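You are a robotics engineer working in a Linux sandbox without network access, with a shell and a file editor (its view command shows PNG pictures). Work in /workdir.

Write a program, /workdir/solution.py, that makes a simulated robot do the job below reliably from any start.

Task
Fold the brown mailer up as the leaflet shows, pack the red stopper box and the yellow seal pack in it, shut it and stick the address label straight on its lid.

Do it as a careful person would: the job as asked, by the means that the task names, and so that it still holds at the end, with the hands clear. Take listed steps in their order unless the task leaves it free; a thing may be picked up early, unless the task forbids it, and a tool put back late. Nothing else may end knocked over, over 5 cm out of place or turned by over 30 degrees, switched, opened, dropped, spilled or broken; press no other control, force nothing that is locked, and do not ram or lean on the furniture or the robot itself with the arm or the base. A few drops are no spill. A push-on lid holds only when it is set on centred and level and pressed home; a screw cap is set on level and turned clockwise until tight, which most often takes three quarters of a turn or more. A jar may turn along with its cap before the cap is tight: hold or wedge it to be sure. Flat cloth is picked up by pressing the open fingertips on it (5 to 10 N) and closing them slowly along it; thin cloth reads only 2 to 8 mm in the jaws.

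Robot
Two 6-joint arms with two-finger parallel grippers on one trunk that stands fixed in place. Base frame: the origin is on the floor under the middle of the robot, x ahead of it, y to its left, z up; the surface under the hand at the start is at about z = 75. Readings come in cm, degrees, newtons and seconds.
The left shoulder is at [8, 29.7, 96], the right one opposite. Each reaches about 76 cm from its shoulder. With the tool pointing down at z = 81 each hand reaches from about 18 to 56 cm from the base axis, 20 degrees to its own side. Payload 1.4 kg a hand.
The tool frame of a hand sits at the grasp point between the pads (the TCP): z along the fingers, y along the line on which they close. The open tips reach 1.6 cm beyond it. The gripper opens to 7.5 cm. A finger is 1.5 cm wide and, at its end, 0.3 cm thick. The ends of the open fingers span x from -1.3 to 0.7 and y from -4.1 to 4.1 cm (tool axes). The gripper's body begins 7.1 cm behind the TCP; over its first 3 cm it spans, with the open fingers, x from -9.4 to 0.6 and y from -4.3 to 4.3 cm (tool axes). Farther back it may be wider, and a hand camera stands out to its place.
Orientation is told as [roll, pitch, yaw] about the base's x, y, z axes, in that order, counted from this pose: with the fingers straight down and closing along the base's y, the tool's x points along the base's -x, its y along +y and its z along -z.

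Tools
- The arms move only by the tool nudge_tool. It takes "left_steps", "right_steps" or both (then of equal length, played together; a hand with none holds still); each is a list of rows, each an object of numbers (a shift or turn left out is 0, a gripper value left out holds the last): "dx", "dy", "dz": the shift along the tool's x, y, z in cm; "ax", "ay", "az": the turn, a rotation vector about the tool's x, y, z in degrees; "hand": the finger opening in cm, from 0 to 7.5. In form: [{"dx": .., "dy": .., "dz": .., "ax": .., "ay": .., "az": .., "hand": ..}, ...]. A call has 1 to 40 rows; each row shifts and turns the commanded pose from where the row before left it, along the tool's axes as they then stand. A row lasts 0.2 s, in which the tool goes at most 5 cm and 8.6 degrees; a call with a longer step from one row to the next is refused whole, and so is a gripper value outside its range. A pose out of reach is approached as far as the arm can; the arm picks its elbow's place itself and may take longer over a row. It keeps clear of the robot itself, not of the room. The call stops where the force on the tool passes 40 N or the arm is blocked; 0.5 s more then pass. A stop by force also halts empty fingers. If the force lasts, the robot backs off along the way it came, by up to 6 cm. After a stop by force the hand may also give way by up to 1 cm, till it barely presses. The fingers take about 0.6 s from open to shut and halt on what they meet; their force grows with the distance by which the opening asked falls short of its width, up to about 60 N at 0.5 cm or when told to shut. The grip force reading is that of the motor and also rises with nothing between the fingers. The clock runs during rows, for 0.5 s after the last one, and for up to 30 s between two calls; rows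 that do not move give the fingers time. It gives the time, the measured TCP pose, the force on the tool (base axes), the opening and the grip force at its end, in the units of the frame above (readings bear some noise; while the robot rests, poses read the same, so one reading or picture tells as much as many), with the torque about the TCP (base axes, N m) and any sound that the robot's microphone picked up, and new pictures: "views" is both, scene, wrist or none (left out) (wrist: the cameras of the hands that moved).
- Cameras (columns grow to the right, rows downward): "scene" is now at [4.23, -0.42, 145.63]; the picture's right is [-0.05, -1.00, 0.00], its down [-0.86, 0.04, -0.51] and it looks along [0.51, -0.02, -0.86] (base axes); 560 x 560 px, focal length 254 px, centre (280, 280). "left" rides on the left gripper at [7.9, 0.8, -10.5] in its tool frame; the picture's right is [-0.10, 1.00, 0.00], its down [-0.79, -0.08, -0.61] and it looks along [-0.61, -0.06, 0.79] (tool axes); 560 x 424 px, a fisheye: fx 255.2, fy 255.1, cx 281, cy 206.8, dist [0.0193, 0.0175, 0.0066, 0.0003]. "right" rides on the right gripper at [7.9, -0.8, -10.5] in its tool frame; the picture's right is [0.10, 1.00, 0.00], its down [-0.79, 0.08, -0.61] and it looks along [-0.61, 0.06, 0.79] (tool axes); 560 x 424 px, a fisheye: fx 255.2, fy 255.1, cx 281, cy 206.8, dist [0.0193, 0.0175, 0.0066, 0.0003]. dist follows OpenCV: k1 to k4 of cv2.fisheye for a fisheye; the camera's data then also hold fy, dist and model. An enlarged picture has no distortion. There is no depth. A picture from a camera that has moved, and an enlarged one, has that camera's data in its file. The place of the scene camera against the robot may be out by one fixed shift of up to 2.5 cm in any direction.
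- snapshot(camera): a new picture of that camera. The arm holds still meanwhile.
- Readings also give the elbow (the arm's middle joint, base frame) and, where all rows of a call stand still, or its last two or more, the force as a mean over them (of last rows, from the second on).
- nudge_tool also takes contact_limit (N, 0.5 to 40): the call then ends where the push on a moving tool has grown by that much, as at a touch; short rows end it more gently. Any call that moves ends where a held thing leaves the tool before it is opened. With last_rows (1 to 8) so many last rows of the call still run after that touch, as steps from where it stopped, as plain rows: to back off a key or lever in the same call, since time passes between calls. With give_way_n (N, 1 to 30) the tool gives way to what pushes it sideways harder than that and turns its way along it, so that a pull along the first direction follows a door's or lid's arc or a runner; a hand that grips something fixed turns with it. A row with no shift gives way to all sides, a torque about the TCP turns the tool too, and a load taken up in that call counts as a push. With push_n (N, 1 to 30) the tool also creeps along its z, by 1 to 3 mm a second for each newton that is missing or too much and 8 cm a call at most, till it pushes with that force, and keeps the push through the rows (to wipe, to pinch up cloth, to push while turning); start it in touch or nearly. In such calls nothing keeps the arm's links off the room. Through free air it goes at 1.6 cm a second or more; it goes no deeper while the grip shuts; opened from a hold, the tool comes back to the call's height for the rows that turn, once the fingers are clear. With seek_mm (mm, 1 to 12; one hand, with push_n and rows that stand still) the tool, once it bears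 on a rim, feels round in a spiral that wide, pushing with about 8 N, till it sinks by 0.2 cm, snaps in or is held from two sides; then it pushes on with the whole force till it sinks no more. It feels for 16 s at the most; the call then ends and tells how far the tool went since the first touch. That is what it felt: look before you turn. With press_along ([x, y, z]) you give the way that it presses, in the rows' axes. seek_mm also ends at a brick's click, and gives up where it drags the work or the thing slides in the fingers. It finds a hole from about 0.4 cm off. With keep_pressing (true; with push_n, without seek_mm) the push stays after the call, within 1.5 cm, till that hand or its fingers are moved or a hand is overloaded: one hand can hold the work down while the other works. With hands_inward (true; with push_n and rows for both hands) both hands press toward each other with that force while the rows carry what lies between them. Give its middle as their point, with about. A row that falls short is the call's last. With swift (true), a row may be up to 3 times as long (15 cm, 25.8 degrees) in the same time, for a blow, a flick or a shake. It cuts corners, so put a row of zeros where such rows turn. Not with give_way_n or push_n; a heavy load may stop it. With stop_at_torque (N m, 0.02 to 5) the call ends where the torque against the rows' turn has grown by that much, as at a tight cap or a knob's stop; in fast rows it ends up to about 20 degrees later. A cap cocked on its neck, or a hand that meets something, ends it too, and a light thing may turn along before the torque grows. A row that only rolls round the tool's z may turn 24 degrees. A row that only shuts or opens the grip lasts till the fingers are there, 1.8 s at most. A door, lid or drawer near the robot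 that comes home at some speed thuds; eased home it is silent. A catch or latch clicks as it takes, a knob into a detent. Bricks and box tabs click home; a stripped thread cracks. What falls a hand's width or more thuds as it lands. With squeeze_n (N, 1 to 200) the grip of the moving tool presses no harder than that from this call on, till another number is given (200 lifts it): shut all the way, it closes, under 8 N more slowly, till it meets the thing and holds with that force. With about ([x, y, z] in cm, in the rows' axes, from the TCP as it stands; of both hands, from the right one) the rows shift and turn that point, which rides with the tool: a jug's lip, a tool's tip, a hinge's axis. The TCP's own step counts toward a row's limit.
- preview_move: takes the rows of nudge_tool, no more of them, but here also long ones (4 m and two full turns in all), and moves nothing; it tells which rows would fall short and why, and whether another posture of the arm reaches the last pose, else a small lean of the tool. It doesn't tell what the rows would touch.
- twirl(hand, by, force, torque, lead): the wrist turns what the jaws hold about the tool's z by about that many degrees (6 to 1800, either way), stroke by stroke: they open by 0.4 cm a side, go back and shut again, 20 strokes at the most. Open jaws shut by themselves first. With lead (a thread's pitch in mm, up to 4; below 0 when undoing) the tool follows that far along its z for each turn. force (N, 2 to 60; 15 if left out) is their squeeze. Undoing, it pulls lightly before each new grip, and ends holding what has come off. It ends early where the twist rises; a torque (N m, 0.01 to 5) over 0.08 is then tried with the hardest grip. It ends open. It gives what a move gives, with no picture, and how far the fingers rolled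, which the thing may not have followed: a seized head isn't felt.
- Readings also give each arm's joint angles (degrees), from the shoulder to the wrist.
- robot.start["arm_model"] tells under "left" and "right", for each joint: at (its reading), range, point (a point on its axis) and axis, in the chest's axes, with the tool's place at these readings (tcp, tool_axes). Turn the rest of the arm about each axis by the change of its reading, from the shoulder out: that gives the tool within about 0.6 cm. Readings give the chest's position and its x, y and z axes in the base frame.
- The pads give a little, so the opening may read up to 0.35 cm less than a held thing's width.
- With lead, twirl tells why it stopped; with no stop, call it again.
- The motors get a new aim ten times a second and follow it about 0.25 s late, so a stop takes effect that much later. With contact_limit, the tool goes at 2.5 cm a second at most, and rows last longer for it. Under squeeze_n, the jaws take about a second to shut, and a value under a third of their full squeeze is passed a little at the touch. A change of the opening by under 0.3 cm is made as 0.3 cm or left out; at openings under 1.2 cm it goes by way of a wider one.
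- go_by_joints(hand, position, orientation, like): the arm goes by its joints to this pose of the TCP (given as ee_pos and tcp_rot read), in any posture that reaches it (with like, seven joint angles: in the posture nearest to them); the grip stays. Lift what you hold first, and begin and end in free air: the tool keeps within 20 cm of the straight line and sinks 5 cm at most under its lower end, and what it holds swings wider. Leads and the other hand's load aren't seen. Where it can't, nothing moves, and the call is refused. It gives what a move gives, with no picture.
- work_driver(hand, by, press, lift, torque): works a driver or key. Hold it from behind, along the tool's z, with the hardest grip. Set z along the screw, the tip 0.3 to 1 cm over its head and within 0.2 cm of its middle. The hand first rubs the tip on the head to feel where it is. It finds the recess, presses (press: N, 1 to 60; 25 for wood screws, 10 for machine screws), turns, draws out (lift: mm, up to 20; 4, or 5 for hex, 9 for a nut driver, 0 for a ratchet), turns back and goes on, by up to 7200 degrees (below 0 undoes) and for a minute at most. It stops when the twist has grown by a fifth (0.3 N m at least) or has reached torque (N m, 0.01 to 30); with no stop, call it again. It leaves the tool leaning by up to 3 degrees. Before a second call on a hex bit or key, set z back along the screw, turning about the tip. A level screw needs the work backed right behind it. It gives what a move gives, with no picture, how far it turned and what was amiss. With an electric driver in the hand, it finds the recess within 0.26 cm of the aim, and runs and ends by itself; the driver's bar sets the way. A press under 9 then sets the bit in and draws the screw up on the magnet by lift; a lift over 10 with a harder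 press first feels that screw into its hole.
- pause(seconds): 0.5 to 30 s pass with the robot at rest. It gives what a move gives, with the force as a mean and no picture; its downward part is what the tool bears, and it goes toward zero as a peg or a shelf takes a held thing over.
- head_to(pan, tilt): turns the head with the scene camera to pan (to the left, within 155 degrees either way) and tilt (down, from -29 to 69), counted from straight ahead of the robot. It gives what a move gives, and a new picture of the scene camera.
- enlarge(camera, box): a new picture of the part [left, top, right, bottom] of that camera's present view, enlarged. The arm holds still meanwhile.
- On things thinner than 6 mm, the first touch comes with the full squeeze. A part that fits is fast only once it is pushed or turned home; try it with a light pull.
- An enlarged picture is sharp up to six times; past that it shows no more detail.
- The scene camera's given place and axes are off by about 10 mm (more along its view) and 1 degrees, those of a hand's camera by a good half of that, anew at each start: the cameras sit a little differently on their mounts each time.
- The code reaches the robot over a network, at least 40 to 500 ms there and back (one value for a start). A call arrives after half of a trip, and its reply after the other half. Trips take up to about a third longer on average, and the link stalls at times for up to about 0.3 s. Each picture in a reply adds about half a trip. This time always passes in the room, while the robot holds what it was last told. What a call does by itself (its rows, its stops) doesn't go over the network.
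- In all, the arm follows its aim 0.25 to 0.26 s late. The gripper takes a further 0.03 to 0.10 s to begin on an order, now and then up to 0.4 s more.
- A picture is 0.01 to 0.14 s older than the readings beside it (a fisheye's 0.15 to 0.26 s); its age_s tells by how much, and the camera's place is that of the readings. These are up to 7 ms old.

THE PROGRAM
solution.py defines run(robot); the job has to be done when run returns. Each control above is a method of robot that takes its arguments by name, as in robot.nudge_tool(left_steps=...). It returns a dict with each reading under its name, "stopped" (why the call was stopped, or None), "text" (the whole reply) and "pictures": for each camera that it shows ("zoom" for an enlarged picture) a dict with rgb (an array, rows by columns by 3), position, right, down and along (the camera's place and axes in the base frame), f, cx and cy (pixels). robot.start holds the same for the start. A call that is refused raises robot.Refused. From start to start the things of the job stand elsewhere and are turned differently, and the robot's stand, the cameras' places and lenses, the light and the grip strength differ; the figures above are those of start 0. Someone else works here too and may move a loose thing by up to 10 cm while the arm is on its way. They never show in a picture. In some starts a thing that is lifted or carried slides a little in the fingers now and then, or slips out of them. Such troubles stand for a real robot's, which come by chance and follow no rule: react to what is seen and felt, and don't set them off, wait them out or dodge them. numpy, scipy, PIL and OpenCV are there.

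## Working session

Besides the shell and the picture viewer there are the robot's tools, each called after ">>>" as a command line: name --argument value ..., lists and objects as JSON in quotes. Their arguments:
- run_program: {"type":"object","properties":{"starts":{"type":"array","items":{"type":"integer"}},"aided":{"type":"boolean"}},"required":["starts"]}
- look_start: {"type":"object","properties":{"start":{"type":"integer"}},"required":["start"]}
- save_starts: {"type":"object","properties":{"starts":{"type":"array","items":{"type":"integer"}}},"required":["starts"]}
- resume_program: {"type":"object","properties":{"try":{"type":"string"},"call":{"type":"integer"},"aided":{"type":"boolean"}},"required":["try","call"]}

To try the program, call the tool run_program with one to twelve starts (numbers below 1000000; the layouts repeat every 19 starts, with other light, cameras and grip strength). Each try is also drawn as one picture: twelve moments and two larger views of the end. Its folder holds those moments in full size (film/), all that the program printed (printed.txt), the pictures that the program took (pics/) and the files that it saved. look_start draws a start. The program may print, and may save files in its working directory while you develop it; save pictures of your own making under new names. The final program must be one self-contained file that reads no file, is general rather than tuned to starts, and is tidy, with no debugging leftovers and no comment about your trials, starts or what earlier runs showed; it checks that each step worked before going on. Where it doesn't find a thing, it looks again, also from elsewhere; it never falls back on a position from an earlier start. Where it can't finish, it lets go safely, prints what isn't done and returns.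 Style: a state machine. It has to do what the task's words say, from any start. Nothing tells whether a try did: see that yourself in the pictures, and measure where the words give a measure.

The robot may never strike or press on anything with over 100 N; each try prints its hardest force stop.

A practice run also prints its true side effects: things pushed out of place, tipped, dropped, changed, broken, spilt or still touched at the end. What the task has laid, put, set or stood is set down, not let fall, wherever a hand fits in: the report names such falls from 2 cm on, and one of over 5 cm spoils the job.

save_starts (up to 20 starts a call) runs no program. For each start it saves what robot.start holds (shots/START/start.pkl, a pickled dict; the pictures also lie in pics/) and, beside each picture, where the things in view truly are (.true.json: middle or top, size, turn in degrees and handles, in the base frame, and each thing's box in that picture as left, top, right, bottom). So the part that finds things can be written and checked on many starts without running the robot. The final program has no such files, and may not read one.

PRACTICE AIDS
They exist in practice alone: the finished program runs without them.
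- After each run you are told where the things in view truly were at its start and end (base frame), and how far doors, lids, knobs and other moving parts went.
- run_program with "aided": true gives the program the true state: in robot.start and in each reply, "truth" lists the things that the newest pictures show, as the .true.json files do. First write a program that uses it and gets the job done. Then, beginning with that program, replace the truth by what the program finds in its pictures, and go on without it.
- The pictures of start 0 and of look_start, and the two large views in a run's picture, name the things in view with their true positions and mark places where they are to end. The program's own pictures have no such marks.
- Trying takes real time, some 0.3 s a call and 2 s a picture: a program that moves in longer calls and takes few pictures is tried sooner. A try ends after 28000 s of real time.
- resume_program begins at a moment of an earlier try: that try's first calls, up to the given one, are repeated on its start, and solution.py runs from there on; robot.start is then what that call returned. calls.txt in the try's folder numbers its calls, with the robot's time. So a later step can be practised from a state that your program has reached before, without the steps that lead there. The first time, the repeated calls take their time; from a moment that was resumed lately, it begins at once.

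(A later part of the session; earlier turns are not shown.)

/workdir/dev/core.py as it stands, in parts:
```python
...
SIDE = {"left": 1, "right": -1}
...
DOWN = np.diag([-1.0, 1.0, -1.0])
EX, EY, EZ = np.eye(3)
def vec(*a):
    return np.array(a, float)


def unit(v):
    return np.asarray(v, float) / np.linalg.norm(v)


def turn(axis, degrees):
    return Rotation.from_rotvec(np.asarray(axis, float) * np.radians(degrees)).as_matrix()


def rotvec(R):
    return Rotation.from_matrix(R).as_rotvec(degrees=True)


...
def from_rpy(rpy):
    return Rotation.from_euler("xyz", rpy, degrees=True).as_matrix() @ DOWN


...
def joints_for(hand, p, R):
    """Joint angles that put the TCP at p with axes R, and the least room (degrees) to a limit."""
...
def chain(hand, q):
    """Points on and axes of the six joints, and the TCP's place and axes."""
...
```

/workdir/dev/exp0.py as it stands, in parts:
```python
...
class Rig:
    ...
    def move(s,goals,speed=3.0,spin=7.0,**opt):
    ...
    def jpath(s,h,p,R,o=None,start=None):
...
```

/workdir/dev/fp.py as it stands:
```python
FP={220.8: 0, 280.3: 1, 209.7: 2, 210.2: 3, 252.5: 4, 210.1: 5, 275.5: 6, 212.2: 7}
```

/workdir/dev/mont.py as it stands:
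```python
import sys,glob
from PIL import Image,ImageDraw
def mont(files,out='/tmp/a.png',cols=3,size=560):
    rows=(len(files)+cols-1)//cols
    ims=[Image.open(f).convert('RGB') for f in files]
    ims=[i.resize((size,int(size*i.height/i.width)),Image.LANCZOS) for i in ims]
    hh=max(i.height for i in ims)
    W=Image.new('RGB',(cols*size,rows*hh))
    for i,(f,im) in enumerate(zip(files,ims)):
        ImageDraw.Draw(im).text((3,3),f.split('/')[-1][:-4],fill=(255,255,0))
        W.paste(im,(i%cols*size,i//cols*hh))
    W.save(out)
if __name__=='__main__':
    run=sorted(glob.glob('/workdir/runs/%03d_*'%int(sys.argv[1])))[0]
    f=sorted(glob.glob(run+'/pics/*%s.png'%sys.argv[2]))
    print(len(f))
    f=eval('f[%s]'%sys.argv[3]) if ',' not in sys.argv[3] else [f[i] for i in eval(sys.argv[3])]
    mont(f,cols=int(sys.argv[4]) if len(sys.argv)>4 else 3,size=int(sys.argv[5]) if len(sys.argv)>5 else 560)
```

>>> run_program --starts '[9,28,47,66]' --aided true

```text
start 9: the program ran to its end; ended at 66 s after 39 calls; force stops 0; side effects: sp mailer front is still touched; picture: runs/015_start9/film.png
truly, at the start (base frame, cm): brown mailer middle [35.9, -0.1, 75.1], turned -85.0 degrees; red stopper box middle [49.5, 30.2, 76.4], turned 166.0 degrees; brown mailer inside top [36.3, 0.0, 75.3], turned -85.0 degrees; yellow seal pack middle [71.4, 25.8, 75.9], turned 138.0 degrees; address label middle [41.0, -39.5, 82.5], turned -91.0 degrees; brown mailer right front ear middle [27.5, -13.1, 75.1], turned to -0.0 degrees (shut 90.0, open 0.0); brown mailer right outer wall middle [37.1, -13.4, 75.1], turned to 0.0 degrees (shut 90.0, open 0.0); brown mailer front wall middle [26.2, -0.9, 75.1], turned to 0.0 degrees (shut 90.0, open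 0.0); brown mailer right wall top middle [37.5, -17.3, 75.1], turned to 0.0 degrees (shut 90.0, open 0.0); brown mailer right inner wall middle [37.8, -21.1, 75.1], turned to 0.0 degrees (shut 90.0, open 0.0); brown mailer right back ear middle [46.5, -11.4, 75.1], turned to 0.0 degrees (shut 90.0, open 0.0); brown mailer back wall middle [45.5, 0.8, 75.1], turned to -0.0 degrees (shut 90.0, open 0.0); brown mailer left front ear middle [25.2, 11.3, 75.1], turned to -0.0 degrees (shut 90.0, open 0.0); brown mailer left outer wall middle [34.6, 13.3, 75.1], turned to 0.0 degrees (shut 90.0, open 0.0); brown mailer right lid wing middle [56.1, -9.6, 75.1], turned to 0.0 degrees (shut 90.0, open 0.0); brown mailer left back ear middle [44.3, 13.0, 75.1], turned to 0.0 degrees (shut 90.0, open 0.0)
truly, at the end (base frame, cm): brown mailer middle [35.8, -0.1, 75.2], turned -85.0 degrees; red stopper box middle [49.5, 30.2, 76.4], turned 166.0 degrees; brown mailer inside top [36.2, -0.1, 75.3], turned -85.0 degrees; yellow seal pack middle [71.4, 25.8, 75.9], turned 138.0 degrees; address label middle [41.0, -39.5, 82.5], turned -91.0 degrees; brown mailer left front ear middle [25.2, 11.1, 75.8], turned to 14.6 degrees (shut 90.0, open 0.0); brown mailer right front ear middle [27.4, -13.2, 75.2], turned to 0.1 degrees (shut 90.0, open 0.0); brown mailer front wall middle [26.2, -1.0, 75.1], turned to -0.0 degrees (shut 90.0, open 0.0); brown mailer left outer wall middle [34.6, 13.2, 75.2], turned to -0.0 degrees (shut 90.0, open 0.0); brown mailer right outer wall middle [37.0, -13.5, 75.2], turned to 0.0 degrees (shut 90.0, open 0.0); brown mailer left wall top middle [34.2, 17.1, 75.2], turned to -0.0 degrees (shut 90.0, open 0.0); brown mailer right wall top middle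 [37.4, -17.3, 75.2], turned to -0.0 degrees (shut 90.0, open 0.0); brown mailer left inner wall middle [33.9, 20.9, 75.2], turned to -0.0 degrees (shut 90.0, open 0.0); brown mailer right inner wall middle [37.7, -21.1, 75.2], turned to -0.0 degrees (shut 90.0, open 0.0); brown mailer right back ear middle [46.5, -11.4, 75.2], turned to 0.0 degrees (shut 90.0, open 0.0); brown mailer left back ear middle [44.2, 13.0, 75.2], turned to -0.0 degrees (shut 90.0, open 0.0)
truly, parts that move: brown mailer right front ear turns from 90 (shut) to 0 (open) degrees: -0 at the start, -0 to 0.1 on the way, 0.1 at the end; brown mailer right outer wall turns from 90 (shut) to 0 (open) degrees: 0 at the start, 0 to 0 on the way, 0 at the end; brown mailer front wall turns from 90 (shut) to 0 (open) degrees: 0 at the start, 0 to 0 on the way, -0 at the end; brown mailer right wall top turns from 90 (shut) to 0 (open) degrees: 0 at the start, 0 to 0 on the way, -0 at the end; brown mailer right inner wall turns from 90 (shut) to 0 (open) degrees: 0 at the start, 0 to 0 on the way, -0 at the end; brown mailer right back ear turns from 90 (shut) to 0 (open) degrees: 0 at the start, 0 to 0 on the way, 0 at the end; brown mailer back wall turns from 90 (shut) to 0 (open) degrees: -0 at the start, -0 to -0 on the way, -0 at the end; brown mailer left front ear turns from 90 (shut) to 0 (open) degrees: -0 at the start, -0 to 39.2 on the way, 14.6 at the end
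STOPPED 16 None ["row 7 (row 7: the arm would meet the robot's body; short by 0.9 cm and 0.0 degrees)"]
STOPPED 17 None ["row 1 (row 1: the arm would meet the robot's body; short by 0.7 cm and 0.0 degrees)"]
STOPPED 18 None ["row 1 (row 1: the arm would meet the robot's body; short by 0.8 cm and 0.0 degrees)"]
STOPPED 20 None ["row 8 (row 8: the arm would meet the robot's body; short by 0.7 cm and 0.0 degrees)"]

start 28: the program ran to its end; ended at 51 s after 34 calls; force stops 1, the hardest at 40 N; side effects: sp mailer is still touched; picture: runs/015_start28/film.png
truly, at the start (base frame, cm): brown mailer middle [35.9, -0.1, 75.1], turned -85.0 degrees; red stopper box middle [49.5, 30.2, 76.4], turned 166.0 degrees; brown mailer inside top [36.3, 0.0, 75.3], turned -85.0 degrees; yellow seal pack middle [71.4, 25.8, 75.9], turned 138.0 degrees; address label middle [41.0, -39.5, 82.5], turned -91.0 degrees; brown mailer right front ear middle [27.5, -13.1, 75.1], turned to -0.0 degrees (shut 90.0, open 0.0); brown mailer right outer wall middle [37.1, -13.4, 75.1], turned to 0.0 degrees (shut 90.0, open 0.0); brown mailer right wall top middle [37.5, -17.3, 75.1], turned to 0.0 degrees (shut 90.0, open 0.0); brown mailer right inner wall middle [37.8, -21.1, 75.1], turned to 0.0 degrees (shut 90.0, open 0.0); brown mailer front wall middle [26.2, -0.9, 75.1], turned to 0.0 degrees (shut 90.0, open 0.0); brown mailer right back ear middle [46.5, -11.4, 75.1], turned to 0.0 degrees (shut 90.0, open 0.0); brown mailer back wall middle [45.5, 0.8, 75.1], turned to -0.0 degrees (shut 90.0, open 0.0); brown mailer left front ear middle [25.2, 11.3, 75.1], turned to -0.0 degrees (shut 90.0, open 0.0); brown mailer right lid wing middle [56.1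, -9.6, 75.1], turned to 0.0 degrees (shut 90.0, open 0.0); brown mailer left outer wall middle [34.6, 13.3, 75.1], turned to 0.0 degrees (shut 90.0, open 0.0); brown mailer lid middle [55.0, 1.7, 75.1], turned to -0.0 degrees (shut 90.0, open 0.0)
truly, at the end (base frame, cm): brown mailer middle [36.6, -0.1, 75.2], turned -86.0 degrees; red stopper box middle [49.5, 30.2, 76.4], turned 166.0 degrees; brown mailer inside top [37.0, 0.0, 75.3], turned -86.0 degrees; yellow seal pack middle [71.4, 25.8, 75.9], turned 138.0 degrees; address label middle [41.0, -39.5, 82.5], turned -91.0 degrees; brown mailer back wall middle [46.3, 0.6, 75.2], turned to 0.1 degrees (shut 90.0, open 0.0); brown mailer front wall middle [26.9, -0.7, 75.2], turned to -0.0 degrees (shut 90.0, open 0.0); brown mailer left front ear middle [26.2, 11.6, 75.2], turned to 0.1 degrees (shut 90.0, open 0.0); brown mailer left back ear middle [45.3, 12.8, 75.2], turned to 0.4 degrees (shut 90.0, open 0.0); brown mailer left outer wall middle [35.7, 13.3, 75.2], turned to 0.3 degrees (shut 90.0, open 0.0); brown mailer lid middle [55.8, 1.2, 75.2], turned to -0.1 degrees (shut 90.0, open 0.0); brown mailer right back ear middle [46.9, -11.7, 75.2], turned to 0.3 degrees (shut 90.0, open 0.0); brown mailer right outer wall middle [37.5, -13.4, 75.2], turned to 0.5 degrees (shut 90.0, open 0.0); brown mailer left wall top middle [35.5, 17.2, 75.2], turned to -0.1 degrees (shut 90.0, open 0.0); brown mailer left lid wing middle [55.1, 12.5, 75.2], turned to 0.0 degrees (shut 90.0, open 0.0); brown mailer right front ear middle [27.8, -12.9, 75.2], turned to 0.1 degrees (shut 90.0, open 0.0)
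truly, parts that move: brown mailer right front ear turns from 90 (shut) to 0 (open) degrees: -0 at the start, -0 to 0.1 on the way, 0.1 at the end; brown mailer right outer wall turns from 90 (shut) to 0 (open) degrees: 0 at the start, 0 to 0.6 on the way, 0.5 at the end; brown mailer right wall top turns from 90 (shut) to 0 (open) degrees: 0 at the start, 0 to 0 on the way, 0 at the end; brown mailer right inner wall turns from 90 (shut) to 0 (open) degrees: 0 at the start, 0 to 0 on the way, 0 at the end; brown mailer front wall turns from 90 (shut) to 0 (open) degrees: 0 at the start, 0 to 0.5 on the way, -0 at the end; brown mailer right back ear turns from 90 (shut) to 0 (open) degrees: 0 at the start, 0 to 0.3 on the way, 0.3 at the end; brown mailer back wall turns from 90 (shut) to 0 (open) degrees: -0 at the start, -0 to 0.2 on the way, 0.1 at the end; brown mailer left front ear turns from 90 (shut) to 0 (open) degrees: -0 at the start, -0 to 0.1 on the way, 0.1 at the end
STOPPED 6 None ['row 15 (row 15: the arm would meet the other arm; short by 0.5 cm and 1.0 degrees)']
STOPPED 7 None ['row 1 (row 1: the arm would meet the other arm; short by 0.6 cm and 1.0 degrees)']
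STOPPED 9 None ['row 1 (row 1: the arm would meet the other arm; short by 0.6 cm and 0.0 degrees)']
STOPPED 11 None ['row 1 (row 1: the arm would meet the other arm; short by 0.6 cm and 0.0 degrees)']
STOPPED 13 None ['row 1 (row 1: the arm would meet the other arm; short by 1.8 cm and 5.0 degrees)']
STOPPED 15 stopped in row 2 (right hand): the force on the tool passed its limit at 40 N (the readings are from after the stop); the commanded pose is now the measured one []
STOPPED 16 None ["row 3 (row 3: the arm would meet the robot's body; short by 0.4 cm and 3.0 degrees)"]
STOPPED 17 None ["row 1 (row 1: the arm would meet the robot's body; short by 0.4 cm and 5.0 degrees)"]
STOPPED 19 None ["row 5 (row 5: the arm would meet the robot's body; short by 0.6 cm and 0.0 degrees)"]
STOPPED 29 None ['row 11 (row 11: the arm would meet the other arm; short by 1.0 cm and 6.0 degrees)']

start 47: the program ran to its end; ended at 60 s after 35 calls; force stops 0; side effects: sp mailer front is still touched; sp mailer left front ear is still touched; picture: runs/015_start47/film.png
truly, at the start (base frame, cm): brown mailer middle [35.9, -0.1, 75.1], turned -85.0 degrees; red stopper box middle [49.5, 30.2, 76.4], turned 166.0 degrees; brown mailer inside top [36.3, 0.0, 75.3], turned -85.0 degrees; yellow seal pack middle [71.4, 25.8, 75.9], turned 138.0 degrees; address label middle [40.9, -39.5, 82.5], turned -91.0 degrees; brown mailer left inner wall middle [33.9, 21.0, 75.1], turned to 0.0 degrees (shut 90.0, open 0.0); brown mailer left wall top middle [34.3, 17.1, 75.1], turned to 0.0 degrees (shut 90.0, open 0.0); brown mailer right front ear middle [27.5, -13.2, 75.1], turned to -0.0 degrees (shut 90.0, open 0.0); brown mailer right outer wall middle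 [37.1, -13.4, 75.1], turned to 0.0 degrees (shut 90.0, open 0.0); brown mailer left outer wall middle [34.6, 13.3, 75.1], turned to 0.0 degrees (shut 90.0, open 0.0); brown mailer front wall middle [26.2, -1.0, 75.1], turned to 0.0 degrees (shut 90.0, open 0.0); brown mailer right wall top middle [37.5, -17.3, 75.1], turned to 0.0 degrees (shut 90.0, open 0.0); brown mailer left front ear middle [25.2, 11.3, 75.1], turned to -0.0 degrees (shut 90.0, open 0.0); brown mailer left back ear middle [44.3, 13.0, 75.1], turned to 0.0 degrees (shut 90.0, open 0.0); brown mailer right inner wall middle [37.8, -21.1, 75.1], turned to 0.0 degrees (shut 90.0, open 0.0); brown mailer right back ear middle [46.5, -11.4, 75.1], turned to 0.0 degrees (shut 90.0, open 0.0)
truly, at the end (base frame, cm): brown mailer middle [35.8, -0.1, 75.2], turned -85.0 degrees; red stopper box middle [49.5, 30.2, 76.4], turned 166.0 degrees; brown mailer inside top [36.2, -0.1, 75.3], turned -85.0 degrees; yellow seal pack middle [71.4, 25.8, 75.9], turned 138.0 degrees; address label middle [40.9, -39.5, 82.5], turned -91.0 degrees; brown mailer left front ear middle [25.2, 11.1, 76.1], turned to 19.6 degrees (shut 90.0, open 0.0); brown mailer right front ear middle [27.5, -13.2, 75.2], turned to 0.1 degrees (shut 90.0, open 0.0); brown mailer front wall middle [26.2, -1.0, 75.1], turned to -0.0 degrees (shut 90.0, open 0.0); brown mailer left wall top middle [34.3, 17.1, 75.2], turned to 0.2 degrees (shut 90.0, open 0.0); brown mailer left outer wall middle [34.6, 13.2, 75.2], turned to 0.5 degrees (shut 90.0, open 0.0); brown mailer left inner wall middle [33.9, 20.9, 75.3], turned to 0.4 degrees (shut 90.0, open 0.0); brown mailer right outer wall middle [37.1, -13.4, 75.2], turned to 0.0 degrees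 (shut 90.0, open 0.0); brown mailer right wall top middle [37.4, -17.3, 75.2], turned to -0.0 degrees (shut 90.0, open 0.0); brown mailer right inner wall middle [37.8, -21.1, 75.2], turned to -0.0 degrees (shut 90.0, open 0.0); brown mailer left back ear middle [44.2, 13.0, 75.2], turned to -0.0 degrees (shut 90.0, open 0.0); brown mailer right back ear middle [46.5, -11.4, 75.2], turned to 0.0 degrees (shut 90.0, open 0.0)
truly, parts that move: brown mailer left inner wall turns from 90 (shut) to 0 (open) degrees: 0 at the start, 0 to 10.3 on the way, 0.4 at the end; brown mailer left wall top turns from 90 (shut) to 0 (open) degrees: 0 at the start, 0 to 11 on the way, 0.2 at the end; brown mailer right front ear turns from 90 (shut) to 0 (open) degrees: -0 at the start, -0 to 0.1 on the way, 0.1 at the end; brown mailer right outer wall turns from 90 (shut) to 0 (open) degrees: 0 at the start, 0 to 0 on the way, 0 at the end; brown mailer left outer wall turns from 90 (shut) to 0 (open) degrees: 0 at the start, 0 to 12.4 on the way, 0.5 at the end; brown mailer front wall turns from 90 (shut) to 0 (open) degrees: 0 at the start, -0.1 to 0 on the way, -0 at the end; brown mailer right wall top turns from 90 (shut) to 0 (open) degrees: 0 at the start, 0 to 0 on the way, -0 at the end; brown mailer left front ear turns from 90 (shut) to 0 (open) degrees: -0 at the start, -0 to 48.6 on the way, 19.6 at the end
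STOPPED 28 None ["row 7 (row 7: the arm would meet the robot's body; short by 1.0 cm and 0.0 degrees)"]
STOPPED 29 None ["row 1 (row 1: the arm would meet the robot's body; short by 0.7 cm and 0.0 degrees)"]

start 66: the program ran to its end; ended at 37 s after 22 calls; force stops 1, the hardest at 40 N; side effects: sp mailer is still touched; picture: runs/015_start66/film.png
truly, at the start (base frame, cm): brown mailer middle [35.9, -0.1, 75.1], turned -85.0 degrees; red stopper box middle [49.5, 30.2, 76.4], turned 166.0 degrees; brown mailer inside top [36.3, 0.0, 75.3], turned -85.0 degrees; yellow seal pack middle [71.4, 25.8, 75.9], turned 138.0 degrees; address label middle [41.0, -39.5, 82.5], turned -91.0 degrees; brown mailer right front ear middle [27.5, -13.1, 75.1], turned to -0.0 degrees (shut 90.0, open 0.0); brown mailer front wall middle [26.2, -0.9, 75.1], turned to 0.0 degrees (shut 90.0, open 0.0); brown mailer right outer wall middle [37.1, -13.4, 75.1], turned to 0.0 degrees (shut 90.0, open 0.0); brown mailer right wall top middle [37.5, -17.3, 75.1], turned to 0.0 degrees (shut 90.0, open 0.0); brown mailer right inner wall middle [37.8, -21.1, 75.1], turned to 0.0 degrees (shut 90.0, open 0.0); brown mailer left front ear middle [25.2, 11.3, 75.1], turned to -0.0 degrees (shut 90.0, open 0.0); brown mailer right back ear middle [46.5, -11.4, 75.1], turned to 0.0 degrees (shut 90.0, open 0.0); brown mailer back wall middle [45.5, 0.8, 75.1], turned to -0.0 degrees (shut 90.0, open 0.0); brown mailer left outer wall middle [34.6, 13.3, 75.1], turned to 0.0 degrees (shut 90.0, open 0.0); brown mailer left wall top middle [34.3, 17.2, 75.1], turned to 0.0 degrees (shut 90.0, open 0.0); brown mailer left back ear middle [44.3, 13.0, 75.1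], turned to 0.0 degrees (shut 90.0, open 0.0)
truly, at the end (base frame, cm): brown mailer middle [36.6, 0.0, 75.1], turned -87.0 degrees; red stopper box middle [49.5, 30.2, 76.4], turned 166.0 degrees; brown mailer inside top [37.0, 0.1, 75.3], turned -87.0 degrees; yellow seal pack middle [71.4, 25.8, 75.9], turned 138.0 degrees; address label middle [41.0, -39.5, 82.5], turned -91.0 degrees; brown mailer back wall middle [46.3, 0.6, 75.1], turned to 0.0 degrees (shut 90.0, open 0.0); brown mailer front wall middle [26.9, -0.5, 75.1], turned to -0.0 degrees (shut 90.0, open 0.0); brown mailer left front ear middle [26.3, 11.7, 75.2], turned to 0.1 degrees (shut 90.0, open 0.0); brown mailer left back ear middle [45.4, 12.8, 75.2], turned to 0.4 degrees (shut 90.0, open 0.0); brown mailer left outer wall middle [35.8, 13.4, 75.2], turned to 0.1 degrees (shut 90.0, open 0.0); brown mailer lid middle [55.8, 1.2, 75.1], turned to -0.0 degrees (shut 90.0, open 0.0); brown mailer right back ear middle [46.8, -11.6, 75.2], turned to 0.2 degrees (shut 90.0, open 0.0); brown mailer left wall top middle [35.6, 17.3, 75.2], turned to -0.1 degrees (shut 90.0, open 0.0); brown mailer right outer wall middle [37.3, -13.3, 75.2], turned to 0.1 degrees (shut 90.0, open 0.0); brown mailer left lid wing middle [55.2, 12.5, 75.2], turned to 0.1 degrees (shut 90.0, open 0.0); brown mailer right front ear middle [27.7, -12.7, 75.2], turned to 0.1 degrees (shut 90.0, open 0.0)
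truly, parts that move: brown mailer right front ear turns from 90 (shut) to 0 (open) degrees: -0 at the start, -0 to 0.1 on the way, 0.1 at the end; brown mailer front wall turns from 90 (shut) to 0 (open) degrees: 0 at the start, -0.9 to 1 on the way, -0 at the end; brown mailer right outer wall turns from 90 (shut) to 0 (open) degrees: 0 at the start, 0 to 0.1 on the way, 0.1 at the end; brown mailer right wall top turns from 90 (shut) to 0 (open) degrees: 0 at the start, 0 to 0 on the way, 0 at the end; brown mailer right inner wall turns from 90 (shut) to 0 (open) degrees: 0 at the start, 0 to 0 on the way, 0 at the end; brown mailer left front ear turns from 90 (shut) to 0 (open) degrees: -0 at the start, -0 to 0.1 on the way, 0.1 at the end; brown mailer right back ear turns from 90 (shut) to 0 (open) degrees: 0 at the start, 0 to 0.2 on the way, 0.2 at the end; brown mailer back wall turns from 90 (shut) to 0 (open) degrees: -0 at the start, -0 to 0.3 on the way, 0 at the end
STOPPED 7 None ['row 2 (row 2: the arm would meet the other arm; short by 0.5 cm and 0.0 degrees)']
STOPPED 9 None ['row 1 (row 1: the arm would meet the other arm; short by 0.6 cm and 0.0 degrees)']
STOPPED 11 None ['row 1 (row 1: the arm would meet the other arm; short by 0.5 cm and 0.0 degrees)']
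STOPPED 13 None ['row 1 (row 1: the arm would meet the other arm; short by 2.5 cm and 7.0 degrees)']
STOPPED 15 stopped in row 2 (right hand): the force on the tool passed its limit at 40 N (the readings are from after the stop); the commanded pose is now the measured one []
STOPPED 16 None ["row 3 (row 3: the arm would meet the robot's body; short by 0.4 cm and 3.0 degrees)"]
STOPPED 17 None ["row 1 (row 1: the arm would meet the robot's body; short by 0.6 cm and 4.0 degrees)"]
```

```bash
cd /workdir; sed -n '1,200p' runs/015_start9/log.txt | cut -c1-130 | sed -n '7,26p'; sed -n '1,22p' runs/015_start28/log.txt | cut -c1-130; python3 - <<'EOF'
import pickle,sys
sys.path.insert(0,'dev')
from core import *
for r,calls in (('015_start9',(16,17,20)),('015_start28',(6,13,16,19,29)),('015_start47',(28,))):
    L=pickle.load(open('runs/%s/log.pkl'%r,'rb'))
    for c in calls:
        x=L[c-1][2]
        print(r,c,x['left_ee_pos'],x['left_tcp_rot'],x['left_joint angles'],x['left_elbow'],'|',x['right_joint angles'])
EOF
python3 dev/mont.py 15 zoom 0:4 4 400
```

```text
----- lift left 5.6 5 1 (20, 38) 0.7
8 left t 23.2 at [25.91 11.86 78.54] err [ 0.1  -0.06  0.17] [ 0.1 -0.3  0.2] F [-2.4, 1.0, 1.6] o 7.5 room 44
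9 left t 26.6 at [26.05  9.93 77.32] err [-1.32  2.08 -0.25] [4.6 2.7 0.3] F [-1.2, 5.4, 3.2] o 7.5 room 45
10 left t 28.0 at [26.06  9.06 78.52] err [-1.37  2.43 -0.09] [ 5.   2.6 -0.2] F [-2.5, 5.3, 0.9] o 7.5 room 50
   T 11 M [35.8, -0.1, 75.2] -85.0 0; left front ear 23
12 left t 29.4 at [26.12  8.06 78.98] err [-1.22  2.4   0.59] [ 5.   2.4 -0.6] F [-2.8, 4.2, 2.3] o 7.5 room 35
   T 13 M [35.8, -0.1, 75.2] -85.0 0; left front ear 39
14 left t 31.5 at [25.59 13.26 82.05] err [-0.09 -0.14 -0.1 ] [ 0.2  0.  -0.3] F [2.3, -1.6, 0.0] o 7.5 room 45
   T 15 M [35.8, -0.1, 75.2] -85.0 0; left front ear 15
----- sweep left 5.6 4.2
16 left t 33.7 at [25.49 16.81 78.48] err [0. 0. 0.] [0. 0. 0.] F [0.3, 0.2, 0.0] o 0.0 room 28
17 left t 34.5 at [25.49 16.81 78.48] err [0. 0. 0.] [0. 0. 0.] F [0.0, 1.1, 0.5] o 0.0 room 28
18 left t 35.4 at [25.48 16.66 78.49] err [0. 0. 0.] [0. 0. 0.] F [0.3, 0.5, 0.4] o 0.0 room 28
   T 19 M [35.8, -0.1, 75.2] -85.0 0; left front ear 15
20 left t 37.7 at [25.55 12.95 78.35] err [0. 0. 0.] [0. 0. 0.] F [-0.2, -1.0, 0.8] o 0.0 room 28
   T 21 M [35.8, -0.1, 75.2] -85.0 0; left front ear 15
22 left t 40.1 at [25.87  9.56 80.78] err [-0.33  0.16 -0.12] [-0.4  0.6 -0.1] F [-0.3, 1.1, 0.0] o 0.0 room 31
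   T 23 M [35.8, -0.1, 75.2] -85.0 0; left front ear 15
24 left t 42.5 at [25.77 12.99 78.57] err [ 0.06 -0.08 -0.02] [ 0.  -0.1 -0.2] F [-0.1, -0.2, 1.0] o 0.0 room 29
   T 25 M [35.8, -0.1, 75.2] -85.0 0; left front ear 15
2 left t 3.2 at [27.85 32.09 94.94] err [-0.15  0.09 -0.06] [ 0.1  0.4 -0.1] F [1.3, 0.3, 1.2] o 7.5 room 19
3 right t 7.9 at [40.91  2.29 78.48] err [ 0.2  -0.05  0.47] [-0.2 -0.3 -0.3] F [0.3, 0.2, 1.0] o 0.0 room 56
4 right t 12.9 at [40.56  1.91 76.35] err [5.49 6.14 6.86] [ 14.9 -10.8   1.5] F [-1.2, -0.4, 20.6] o 0.0 room 57
----- lift left 7 7 2 (15, 28, 40) 0.35
5 left t 16.7 at [24.67  4.07 78.6 ] err [0.09 0.14 0.23] [-0.2  0.1  0.4] F [-0.9, -0.4, 0.9] o 7.5 room 55
6 left t 20.3 at [25.51  4.02 76.82] err [0. 0. 0.] [0. 0. 0.] F [-9.1, -0.9, 1.0] o 7.5 room 57
7 left t 21.1 at [25.52  4.03 76.82] err [0. 0. 0.] [0. 0. 0.] F [-8.0, -0.3, 1.1] o 7.5 room 57
   T 8 M [35.9, 0.0, 75.1] -85.0 0
9 left t 22.1 at [25.52  4.03 76.82] err [0. 0. 0.] [0. 0. 0.] F [-8.3, -0.4, 3.1] o 7.5 room 57
   T 10 M [35.9, 0.0, 75.1] -85.0 0
11 left t 23.0 at [25.52  4.03 76.82] err [0. 0. 0.] [0. 0. 0.] F [-7.9, 0.5, 1.3] o 7.5 room 57
   T 12 M [35.9, 0.0, 75.1] -85.0 0
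13 left t 24.0 at [25.53  4.03 76.82] err [0. 0. 0.] [0. 0. 0.] F [-9.2, -1.1, 1.5] o 7.5 room 57
   T 14 M [35.9, 0.0, 75.1] -85.0 0
----- sweep left 7 5.3
15 left t 25.1 at [24.02  4.6  77.26] err [0. 0. 0.] [0. 0. 0.] F [-1.5, 1.9, 1.2] o 0.0 room 55
16 left t 26.3 at [23.47  3.85 77.15] err [0. 0. 0.] [0. 0. 0.] F [0.8, -0.6, 0.1] o 0.0 room 54
17 left t 27.1 at [23.43  3.84 77.15] err [0. 0. 0.] [0. 0. 0.] F [1.3, 1.1, 0.9] o 0.0 room 54
   T 18 M [36.6, -0.1, 75.2] -86.0 0
19 left t 28.9 at [24.12  3.9  79.5 ] err [0. 0. 0.] [0. 0. 0.] F [0.5, -0.4, -0.9] o 0.0 room 52
   T 20 M [36.6, -0.1, 75.2] -86.0 0
21 left t 31.4 at [28.85  4.3  82.33] err [-0.08  0.1   0.11] [-0.1 -0.8  0.3] F [-0.2, 0.6, -0.4] o 0.0 room 52
015_start9 16 [25.49, 16.81, 78.48] [-34.9, -0.1, 5.1] [8.3, 16.4, 0.0, 147.5, 6.8, 56.2, 16.2] [15.38, 28.59, 121.3] | [37.3, 19.6, 0.0, 138.8, 4.9, 65.7, -53.7]
015_start9 17 [25.49, 16.81, 78.48] [-34.9, -0.1, 5.1] [8.3, 16.4, 0.0, 147.5, 6.8, 56.2, 16.1] [15.38, 28.59, 121.3] | [37.3, 19.6, 0.0, 138.8, 4.9, 65.7, -53.7]
015_start9 20 [25.55, 12.95, 78.35] [-35.0, 0.1, 5.0] [17.1, 17.7, 0.0, 146.9, 0.7, 57.9, 26.4] [15.6, 27.0, 121.1] | [37.3, 19.6, 0.0, 138.8, 4.9, 65.7, -53.7]
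015_start28 6 [25.51, 4.02, 76.82] [7.0, 0.4, -84.3] [59.7, 34.0, 0.0, 112.7, 30.7, 96.5, -24.8] [14.49, 15.49, 117.9] | [36.0, 45.2, 0.0, 96.2, 17.4, 59.2, -52.9]
015_start28 13 [25.53, 4.03, 76.82] [7.0, 0.4, -84.3] [59.6, 34.1, 0.0, 112.7, 30.7, 96.5, -24.8] [14.49, 15.49, 117.9] | [36.0, 45.2, 0.0, 96.3, 17.4, 59.2, -52.9]
015_start28 16 [23.47, 3.85, 77.15] [22.7, 0.5, -84.9] [69.8, 31.2, 0.0, 120.6, 22.4, 112.0, -16.4] [11.4, 15.31, 118.6] | [35.8, 44.9, 0.0, 96.2, 16.6, 58.8, -52.9]
015_start28 19 [24.12, 3.9, 79.5] [33.5, 0.0, -85.3] [73.3, 28.2, 0.0, 123.0, 21.0, 122.7, -14.3] [10.21, 16.09, 119.29] | [35.8, 44.9, 0.0, 96.2, 16.6, 58.8, -52.9]
015_start28 29 [32.13, 4.43, 81.94] [23.1, -1.4, -84.7] [56.4, 27.5, 0.0, 112.3, 27.7, 109.5, -30.1] [13.92, 18.2, 119.39] | [35.8, 44.8, 0.0, 96.2, 16.6, 58.9, -52.9]
015_start47 28 [25.41, 16.74, 78.45] [-34.6, -0.3, 4.8] [8.7, 16.3, 0.0, 147.6, 6.6, 56.5, 16.2] [15.31, 28.59, 121.28] | [37.2, 19.5, 0.0, 138.6, 5.7, 65.8, -53.9]
13
```

View /workdir/runs/015_start28/film.png

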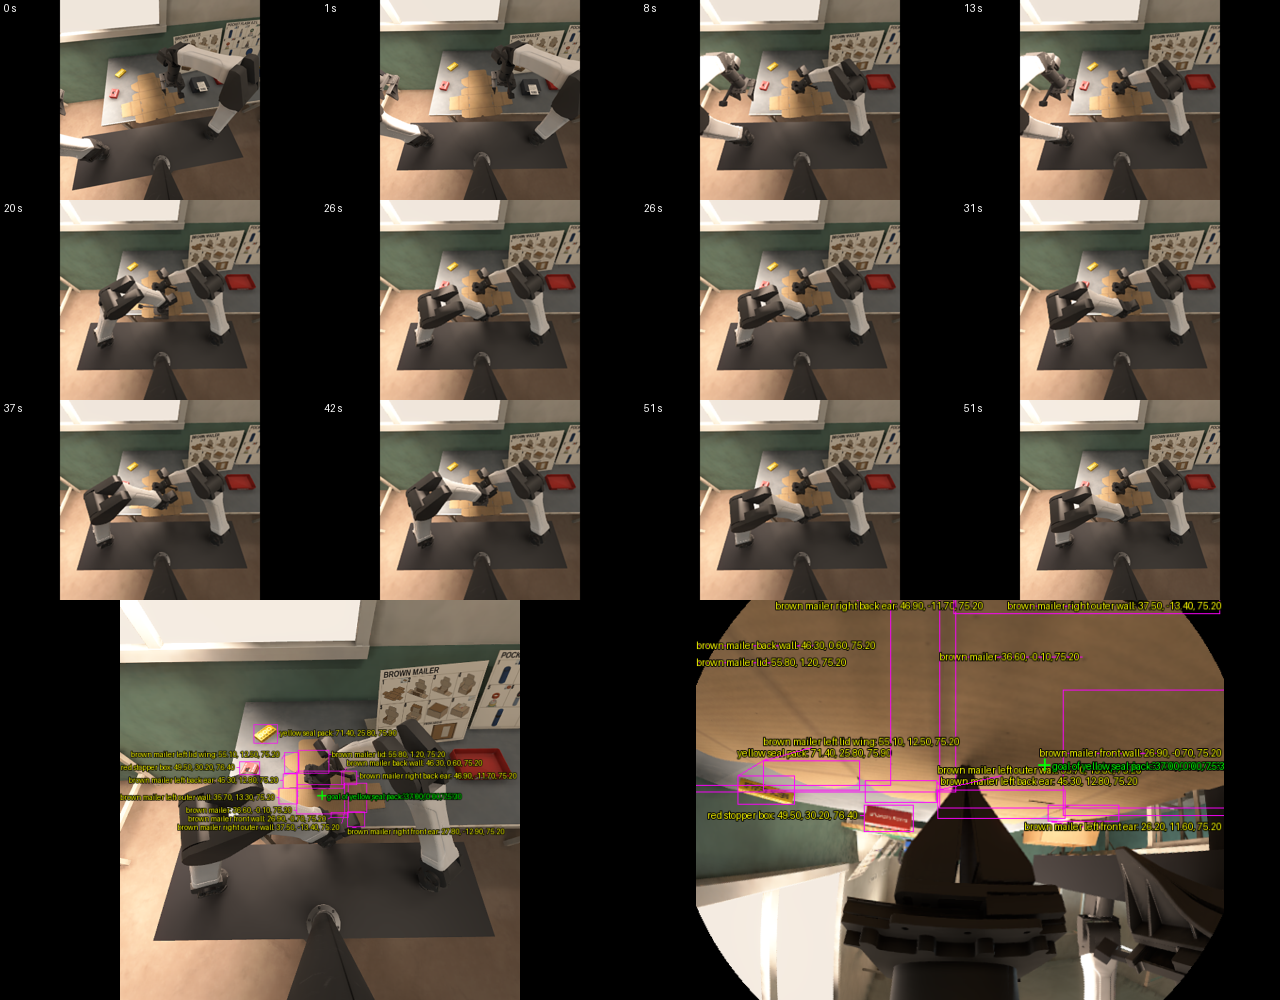

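```bash
cd /workdir/dev; cat > e4.py <<'EOF'
def rows_of(start,poses):
    p,R=start;out=[]
    for p1,R1 in poses:
        out.append(dict(zip(('dx','dy','dz','ax','ay','az'),map(float,np.r_[R.T@(p1-p),rotvec(R.T@R1)]))));p,R=p1,R1
    return out
def rand_pose(rng,h,lo,hi,lean):
    while True:
        p=rng.uniform(lo,hi);p[1]*=SIDE[h];a=rng.uniform(0,2*np.pi)
        R=turn(vec(np.cos(a),np.sin(a),0),rng.uniform(0,lean))@from_rpy([0,0,rng.uniform(-180,180)])
        if joints_for(h,p,R)[1]>6: return p,R
def approach(h,start,goal,n=8):
    q0,q1=joints_for(h,*start)[0],joints_for(h,*goal)[0]
    return [chain(h,q0+(q1-q0)*k/n)[2:] for k in range(1,n)]+[goal]
def run(robot):
    V=FP[robot.start['pictures']['scene']['f']]
    g=Rig(robot);rng=np.random.default_rng(V);out=[]
    g.move({h:g.jpath(h,vec(33,34*SIDE[h],95),DOWN,7.5 if V!=2 else 0) for h in SIDE})
    t0=time.time()
    while len(out)<450 and time.time()-t0<300:
        if V==0:
            h='left';p,R=rand_pose(rng,h,(36,-2,77),(46,28,97),85);d=unit(vec(-1,rng.uniform(-.4,.4),rng.uniform(-.15,.15)))
            path=[(p+d*.8*k,R) for k in range(1,33)]
            n=next((k for k,x in enumerate(path) if joints_for(h,*x)[1]<2),32)
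            if n<8: continue
            W={h:approach(h,g.cmd[h],(p,R))+path[:n]}
        else:
            W={}
            for h in SIDE:
                p,R=rand_pose(rng,h,(28,15,77),(50,19,92),65)
                W[h]=approach(h,g.cmd[h],(p,R))+[(p-EY*SIDE[h]*.5*k,R) for k in range(1,33)]
            n=next((k for k in range(8,40) if min(joints_for(h,*W[h][k])[1] for h in W)<2),40)
            if n<25: continue
            W={h:w[:n] for h,w in W.items()}
        try: r=robot.preview_move(**{h+'_steps':rows_of(g.cmd[h],w) for h,w in W.items()})['text']
        except robot.Refused as e: r='REFUSED '+str(e)
        out.append((W,r))
        if len(out)%20==0: pickle.dump(out,open('prev.pkl','wb'))
    pickle.dump(out,open('prev.pkl','wb'));print(len(out))
EOF
cat core.py exp0.py fp.py e4.py > ../solution.py
```

```text
(no output)
```

>>> run_program --starts '[9,28]'

```text
start 9: the program ran to its end; ended at 56 s after 451 calls; force stops 0; side effects: none; picture: runs/016_start9/film.png
truly, at the start (base frame, cm): brown mailer middle [35.9, -0.1, 75.1], turned -85.0 degrees; red stopper box middle [49.5, 30.2, 76.4], turned 166.0 degrees; brown mailer inside top [36.3, 0.0, 75.3], turned -85.0 degrees; yellow seal pack middle [71.4, 25.8, 75.9], turned 138.0 degrees; address label middle [41.0, -39.5, 82.5], turned -91.0 degrees; brown mailer right front ear middle [27.5, -13.1, 75.1], turned to -0.0 degrees (shut 90.0, open 0.0); brown mailer right outer wall middle [37.1, -13.4, 75.1], turned to 0.0 degrees (shut 90.0, open 0.0); brown mailer front wall middle [26.2, -0.9, 75.1], turned to 0.0 degrees (shut 90.0, open 0.0); brown mailer right wall top middle [37.5, -17.3, 75.1], turned to 0.0 degrees (shut 90.0, open 0.0); brown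 mailer right inner wall middle [37.8, -21.1, 75.1], turned to 0.0 degrees (shut 90.0, open 0.0); brown mailer right back ear middle [46.5, -11.4, 75.1], turned to 0.0 degrees (shut 90.0, open 0.0); brown mailer back wall middle [45.5, 0.8, 75.1], turned to -0.0 degrees (shut 90.0, open 0.0); brown mailer left front ear middle [25.2, 11.3, 75.1], turned to -0.0 degrees (shut 90.0, open 0.0); brown mailer left outer wall middle [34.6, 13.3, 75.1], turned to 0.0 degrees (shut 90.0, open 0.0); brown mailer right lid wing middle [56.1, -9.6, 75.1], turned to 0.0 degrees (shut 90.0, open 0.0); brown mailer left back ear middle [44.3, 13.0, 75.1], turned to 0.0 degrees (shut 90.0, open 0.0)
truly, at the end (base frame, cm): brown mailer middle [35.9, -0.1, 75.1], turned -85.0 degrees; red stopper box middle [49.5, 30.2, 76.4], turned 166.0 degrees; brown mailer inside top [36.3, 0.0, 75.3], turned -85.0 degrees; yellow seal pack middle [71.4, 25.8, 75.9], turned 138.0 degrees; address label middle [41.0, -39.5, 82.5], turned -91.0 degrees; label feeder middle [45.0, -39.6, 78.7], turned -91.0 degrees; brown mailer left inner wall middle [33.9, 21.0, 75.1], turned to 0.0 degrees (shut 90.0, open 0.0); brown mailer right inner wall middle [37.8, -21.1, 75.1], turned to 0.0 degrees (shut 90.0, open 0.0); brown mailer left wall top middle [34.3, 17.2, 75.1], turned to 0.0 degrees (shut 90.0, open 0.0); brown mailer right wall top middle [37.5, -17.3, 75.1], turned to 0.0 degrees (shut 90.0, open 0.0); brown mailer left outer wall middle [34.6, 13.3, 75.1], turned to 0.0 degrees (shut 90.0, open 0.0); brown mailer right outer wall middle [37.1, -13.4, 75.1], turned to 0.0 degrees (shut 90.0, open 0.0); brown mailer right front ear middle [27.5, -13.1, 75.1], turned to -0.0 degrees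 (shut 90.0, open 0.0); brown mailer left back ear middle [44.3, 13.0, 75.1], turned to 0.0 degrees (shut 90.0, open 0.0); brown mailer left front ear middle [25.2, 11.3, 75.1], turned to -0.0 degrees (shut 90.0, open 0.0); brown mailer right back ear middle [46.5, -11.4, 75.1], turned to 0.0 degrees (shut 90.0, open 0.0)
truly, parts that move: brown mailer right front ear turns from 90 (shut) to 0 (open) degrees: -0 at the start, -0 to -0 on the way, -0 at the end; brown mailer right outer wall turns from 90 (shut) to 0 (open) degrees: 0 at the start, 0 to 0 on the way, 0 at the end; brown mailer front wall turns from 90 (shut) to 0 (open) degrees: 0 at the start, 0 to 0 on the way, 0 at the end; brown mailer right wall top turns from 90 (shut) to 0 (open) degrees: 0 at the start, 0 to 0 on the way, 0 at the end; brown mailer right inner wall turns from 90 (shut) to 0 (open) degrees: 0 at the start, 0 to 0 on the way, 0 at the end; brown mailer right back ear turns from 90 (shut) to 0 (open) degrees: 0 at the start, 0 to 0 on the way, 0 at the end; brown mailer back wall turns from 90 (shut) to 0 (open) degrees: -0 at the start, -0 to -0 on the way, -0 at the end; brown mailer left front ear turns from 90 (shut) to 0 (open) degrees: -0 at the start, -0 to -0 on the way, -0 at the end
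450

start 28: the program ran to its end; ended at 57 s after 451 calls; force stops 0; side effects: none; picture: runs/016_start28/film.png
truly, at the start (base frame, cm): brown mailer middle [35.9, -0.1, 75.1], turned -85.0 degrees; red stopper box middle [49.5, 30.2, 76.4], turned 166.0 degrees; brown mailer inside top [36.3, 0.0, 75.3], turned -85.0 degrees; yellow seal pack middle [71.4, 25.8, 75.9], turned 138.0 degrees; address label middle [41.0, -39.5, 82.5], turned -91.0 degrees; brown mailer right front ear middle [27.5, -13.1, 75.1], turned to -0.0 degrees (shut 90.0, open 0.0); brown mailer right outer wall middle [37.1, -13.4, 75.1], turned to 0.0 degrees (shut 90.0, open 0.0); brown mailer right wall top middle [37.5, -17.3, 75.1], turned to 0.0 degrees (shut 90.0, open 0.0); brown mailer right inner wall middle [37.8, -21.1, 75.1], turned to 0.0 degrees (shut 90.0, open 0.0); brown mailer front wall middle [26.2, -0.9, 75.1], turned to 0.0 degrees (shut 90.0, open 0.0); brown mailer right back ear middle [46.5, -11.4, 75.1], turned to 0.0 degrees (shut 90.0, open 0.0); brown mailer back wall middle [45.5, 0.8, 75.1], turned to -0.0 degrees (shut 90.0, open 0.0); brown mailer left front ear middle [25.2, 11.3, 75.1], turned to -0.0 degrees (shut 90.0, open 0.0); brown mailer right lid wing middle [56.1, -9.6, 75.1], turned to 0.0 degrees (shut 90.0, open 0.0); brown mailer left outer wall middle [34.6, 13.3, 75.1], turned to 0.0 degrees (shut 90.0, open 0.0); brown mailer lid middle [55.0, 1.7, 75.1], turned to -0.0 degrees (shut 90.0, open 0.0)
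truly, at the end (base frame, cm): brown mailer middle [35.9, -0.1, 75.1], turned -85.0 degrees; red stopper box middle [49.5, 30.2, 76.4], turned 166.0 degrees; brown mailer inside top [36.3, 0.0, 75.3], turned -85.0 degrees; yellow seal pack middle [71.4, 25.8, 75.9], turned 138.0 degrees; address label middle [41.0, -39.5, 82.5], turned -91.0 degrees; label feeder middle [45.0, -39.6, 78.7], turned -91.0 degrees; brown mailer left inner wall middle [33.9, 21.0, 75.1], turned to 0.0 degrees (shut 90.0, open 0.0); brown mailer right inner wall middle [37.8, -21.1, 75.1], turned to 0.0 degrees (shut 90.0, open 0.0); brown mailer left wall top middle [34.3, 17.2, 75.1], turned to 0.0 degrees (shut 90.0, open 0.0); brown mailer right wall top middle [37.5, -17.3, 75.1], turned to 0.0 degrees (shut 90.0, open 0.0); brown mailer left outer wall middle [34.6, 13.3, 75.1], turned to 0.0 degrees (shut 90.0, open 0.0); brown mailer right outer wall middle [37.1, -13.4, 75.1], turned to 0.0 degrees (shut 90.0, open 0.0); brown mailer right front ear middle [27.5, -13.1, 75.1], turned to -0.0 degrees (shut 90.0, open 0.0); brown mailer left front ear middle [25.2, 11.3, 75.1], turned to -0.0 degrees (shut 90.0, open 0.0); brown mailer left back ear middle [44.3, 13.0, 75.1], turned to 0.0 degrees (shut 90.0, open 0.0); brown mailer right back ear middle [46.5, -11.4, 75.1], turned to 0.0 degrees (shut 90.0, open 0.0)
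truly, parts that move: brown mailer right front ear turns from 90 (shut) to 0 (open) degrees: -0 at the start, -0 to -0 on the way, -0 at the end; brown mailer right outer wall turns from 90 (shut) to 0 (open) degrees: 0 at the start, 0 to 0 on the way, 0 at the end; brown mailer right wall top turns from 90 (shut) to 0 (open) degrees: 0 at the start, 0 to 0 on the way, 0 at the end; brown mailer right inner wall turns from 90 (shut) to 0 (open) degrees: 0 at the start, 0 to 0 on the way, 0 at the end; brown mailer front wall turns from 90 (shut) to 0 (open) degrees: 0 at the start, 0 to 0 on the way, 0 at the end; brown mailer right back ear turns from 90 (shut) to 0 (open) degrees: 0 at the start, 0 to 0 on the way, 0 at the end; brown mailer back wall turns from 90 (shut) to 0 (open) degrees: -0 at the start, -0 to -0 on the way, -0 at the end; brown mailer left front ear turns from 90 (shut) to 0 (open) degrees: -0 at the start, -0 to -0 on the way, -0 at the end
450
```

```bash
cd /workdir; python3 - <<'EOF'
import pickle,glob
for f in sorted(glob.glob('runs/016*/prev.pkl')):
    L=pickle.load(open(f,'rb'));print(f,len(L))
    for W,r in L[:4]: print('  ',r[:600])
EOF
```

```text
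runs/016_start28/prev.pkl 450
   every row is in reach
   every row is in reach
   every row is in reach
   left hand would fall short: row 8, 9, 10, 11, 12, 13, 14, 15, 16, 17, 18, 19, 20, 21, 22, 23, 24, 25, 26, 27, 28, 29, 30, 31, 32 (row 8: the arm would meet the robot's body; short by 0.9 cm and 2.0 degrees; no clear posture reaches the last pose from here; it does with the tool turned by [-10.0, 6.0, -10.0] degrees about the base axes)
runs/016_start9/prev.pkl 450
   left hand would fall short: row 27, 28, 29, 30, 31, 32, 33, 34, 35, 36, 37, 38, 39, 40 (row 27: the arm would meet the robot's body; short by 1.0 cm and 0.0 degrees; no clear posture reaches the last pose from here)
   every row is in reach
   every row is in reach
   left hand would fall short: row 39 (row 39: the arm would meet the robot's body; short by 0.8 cm and 0.0 degrees; no clear posture reaches the last pose from here; it does with the tool turned by [0.0, 14.0, 4.0] degrees about the base axes)
```

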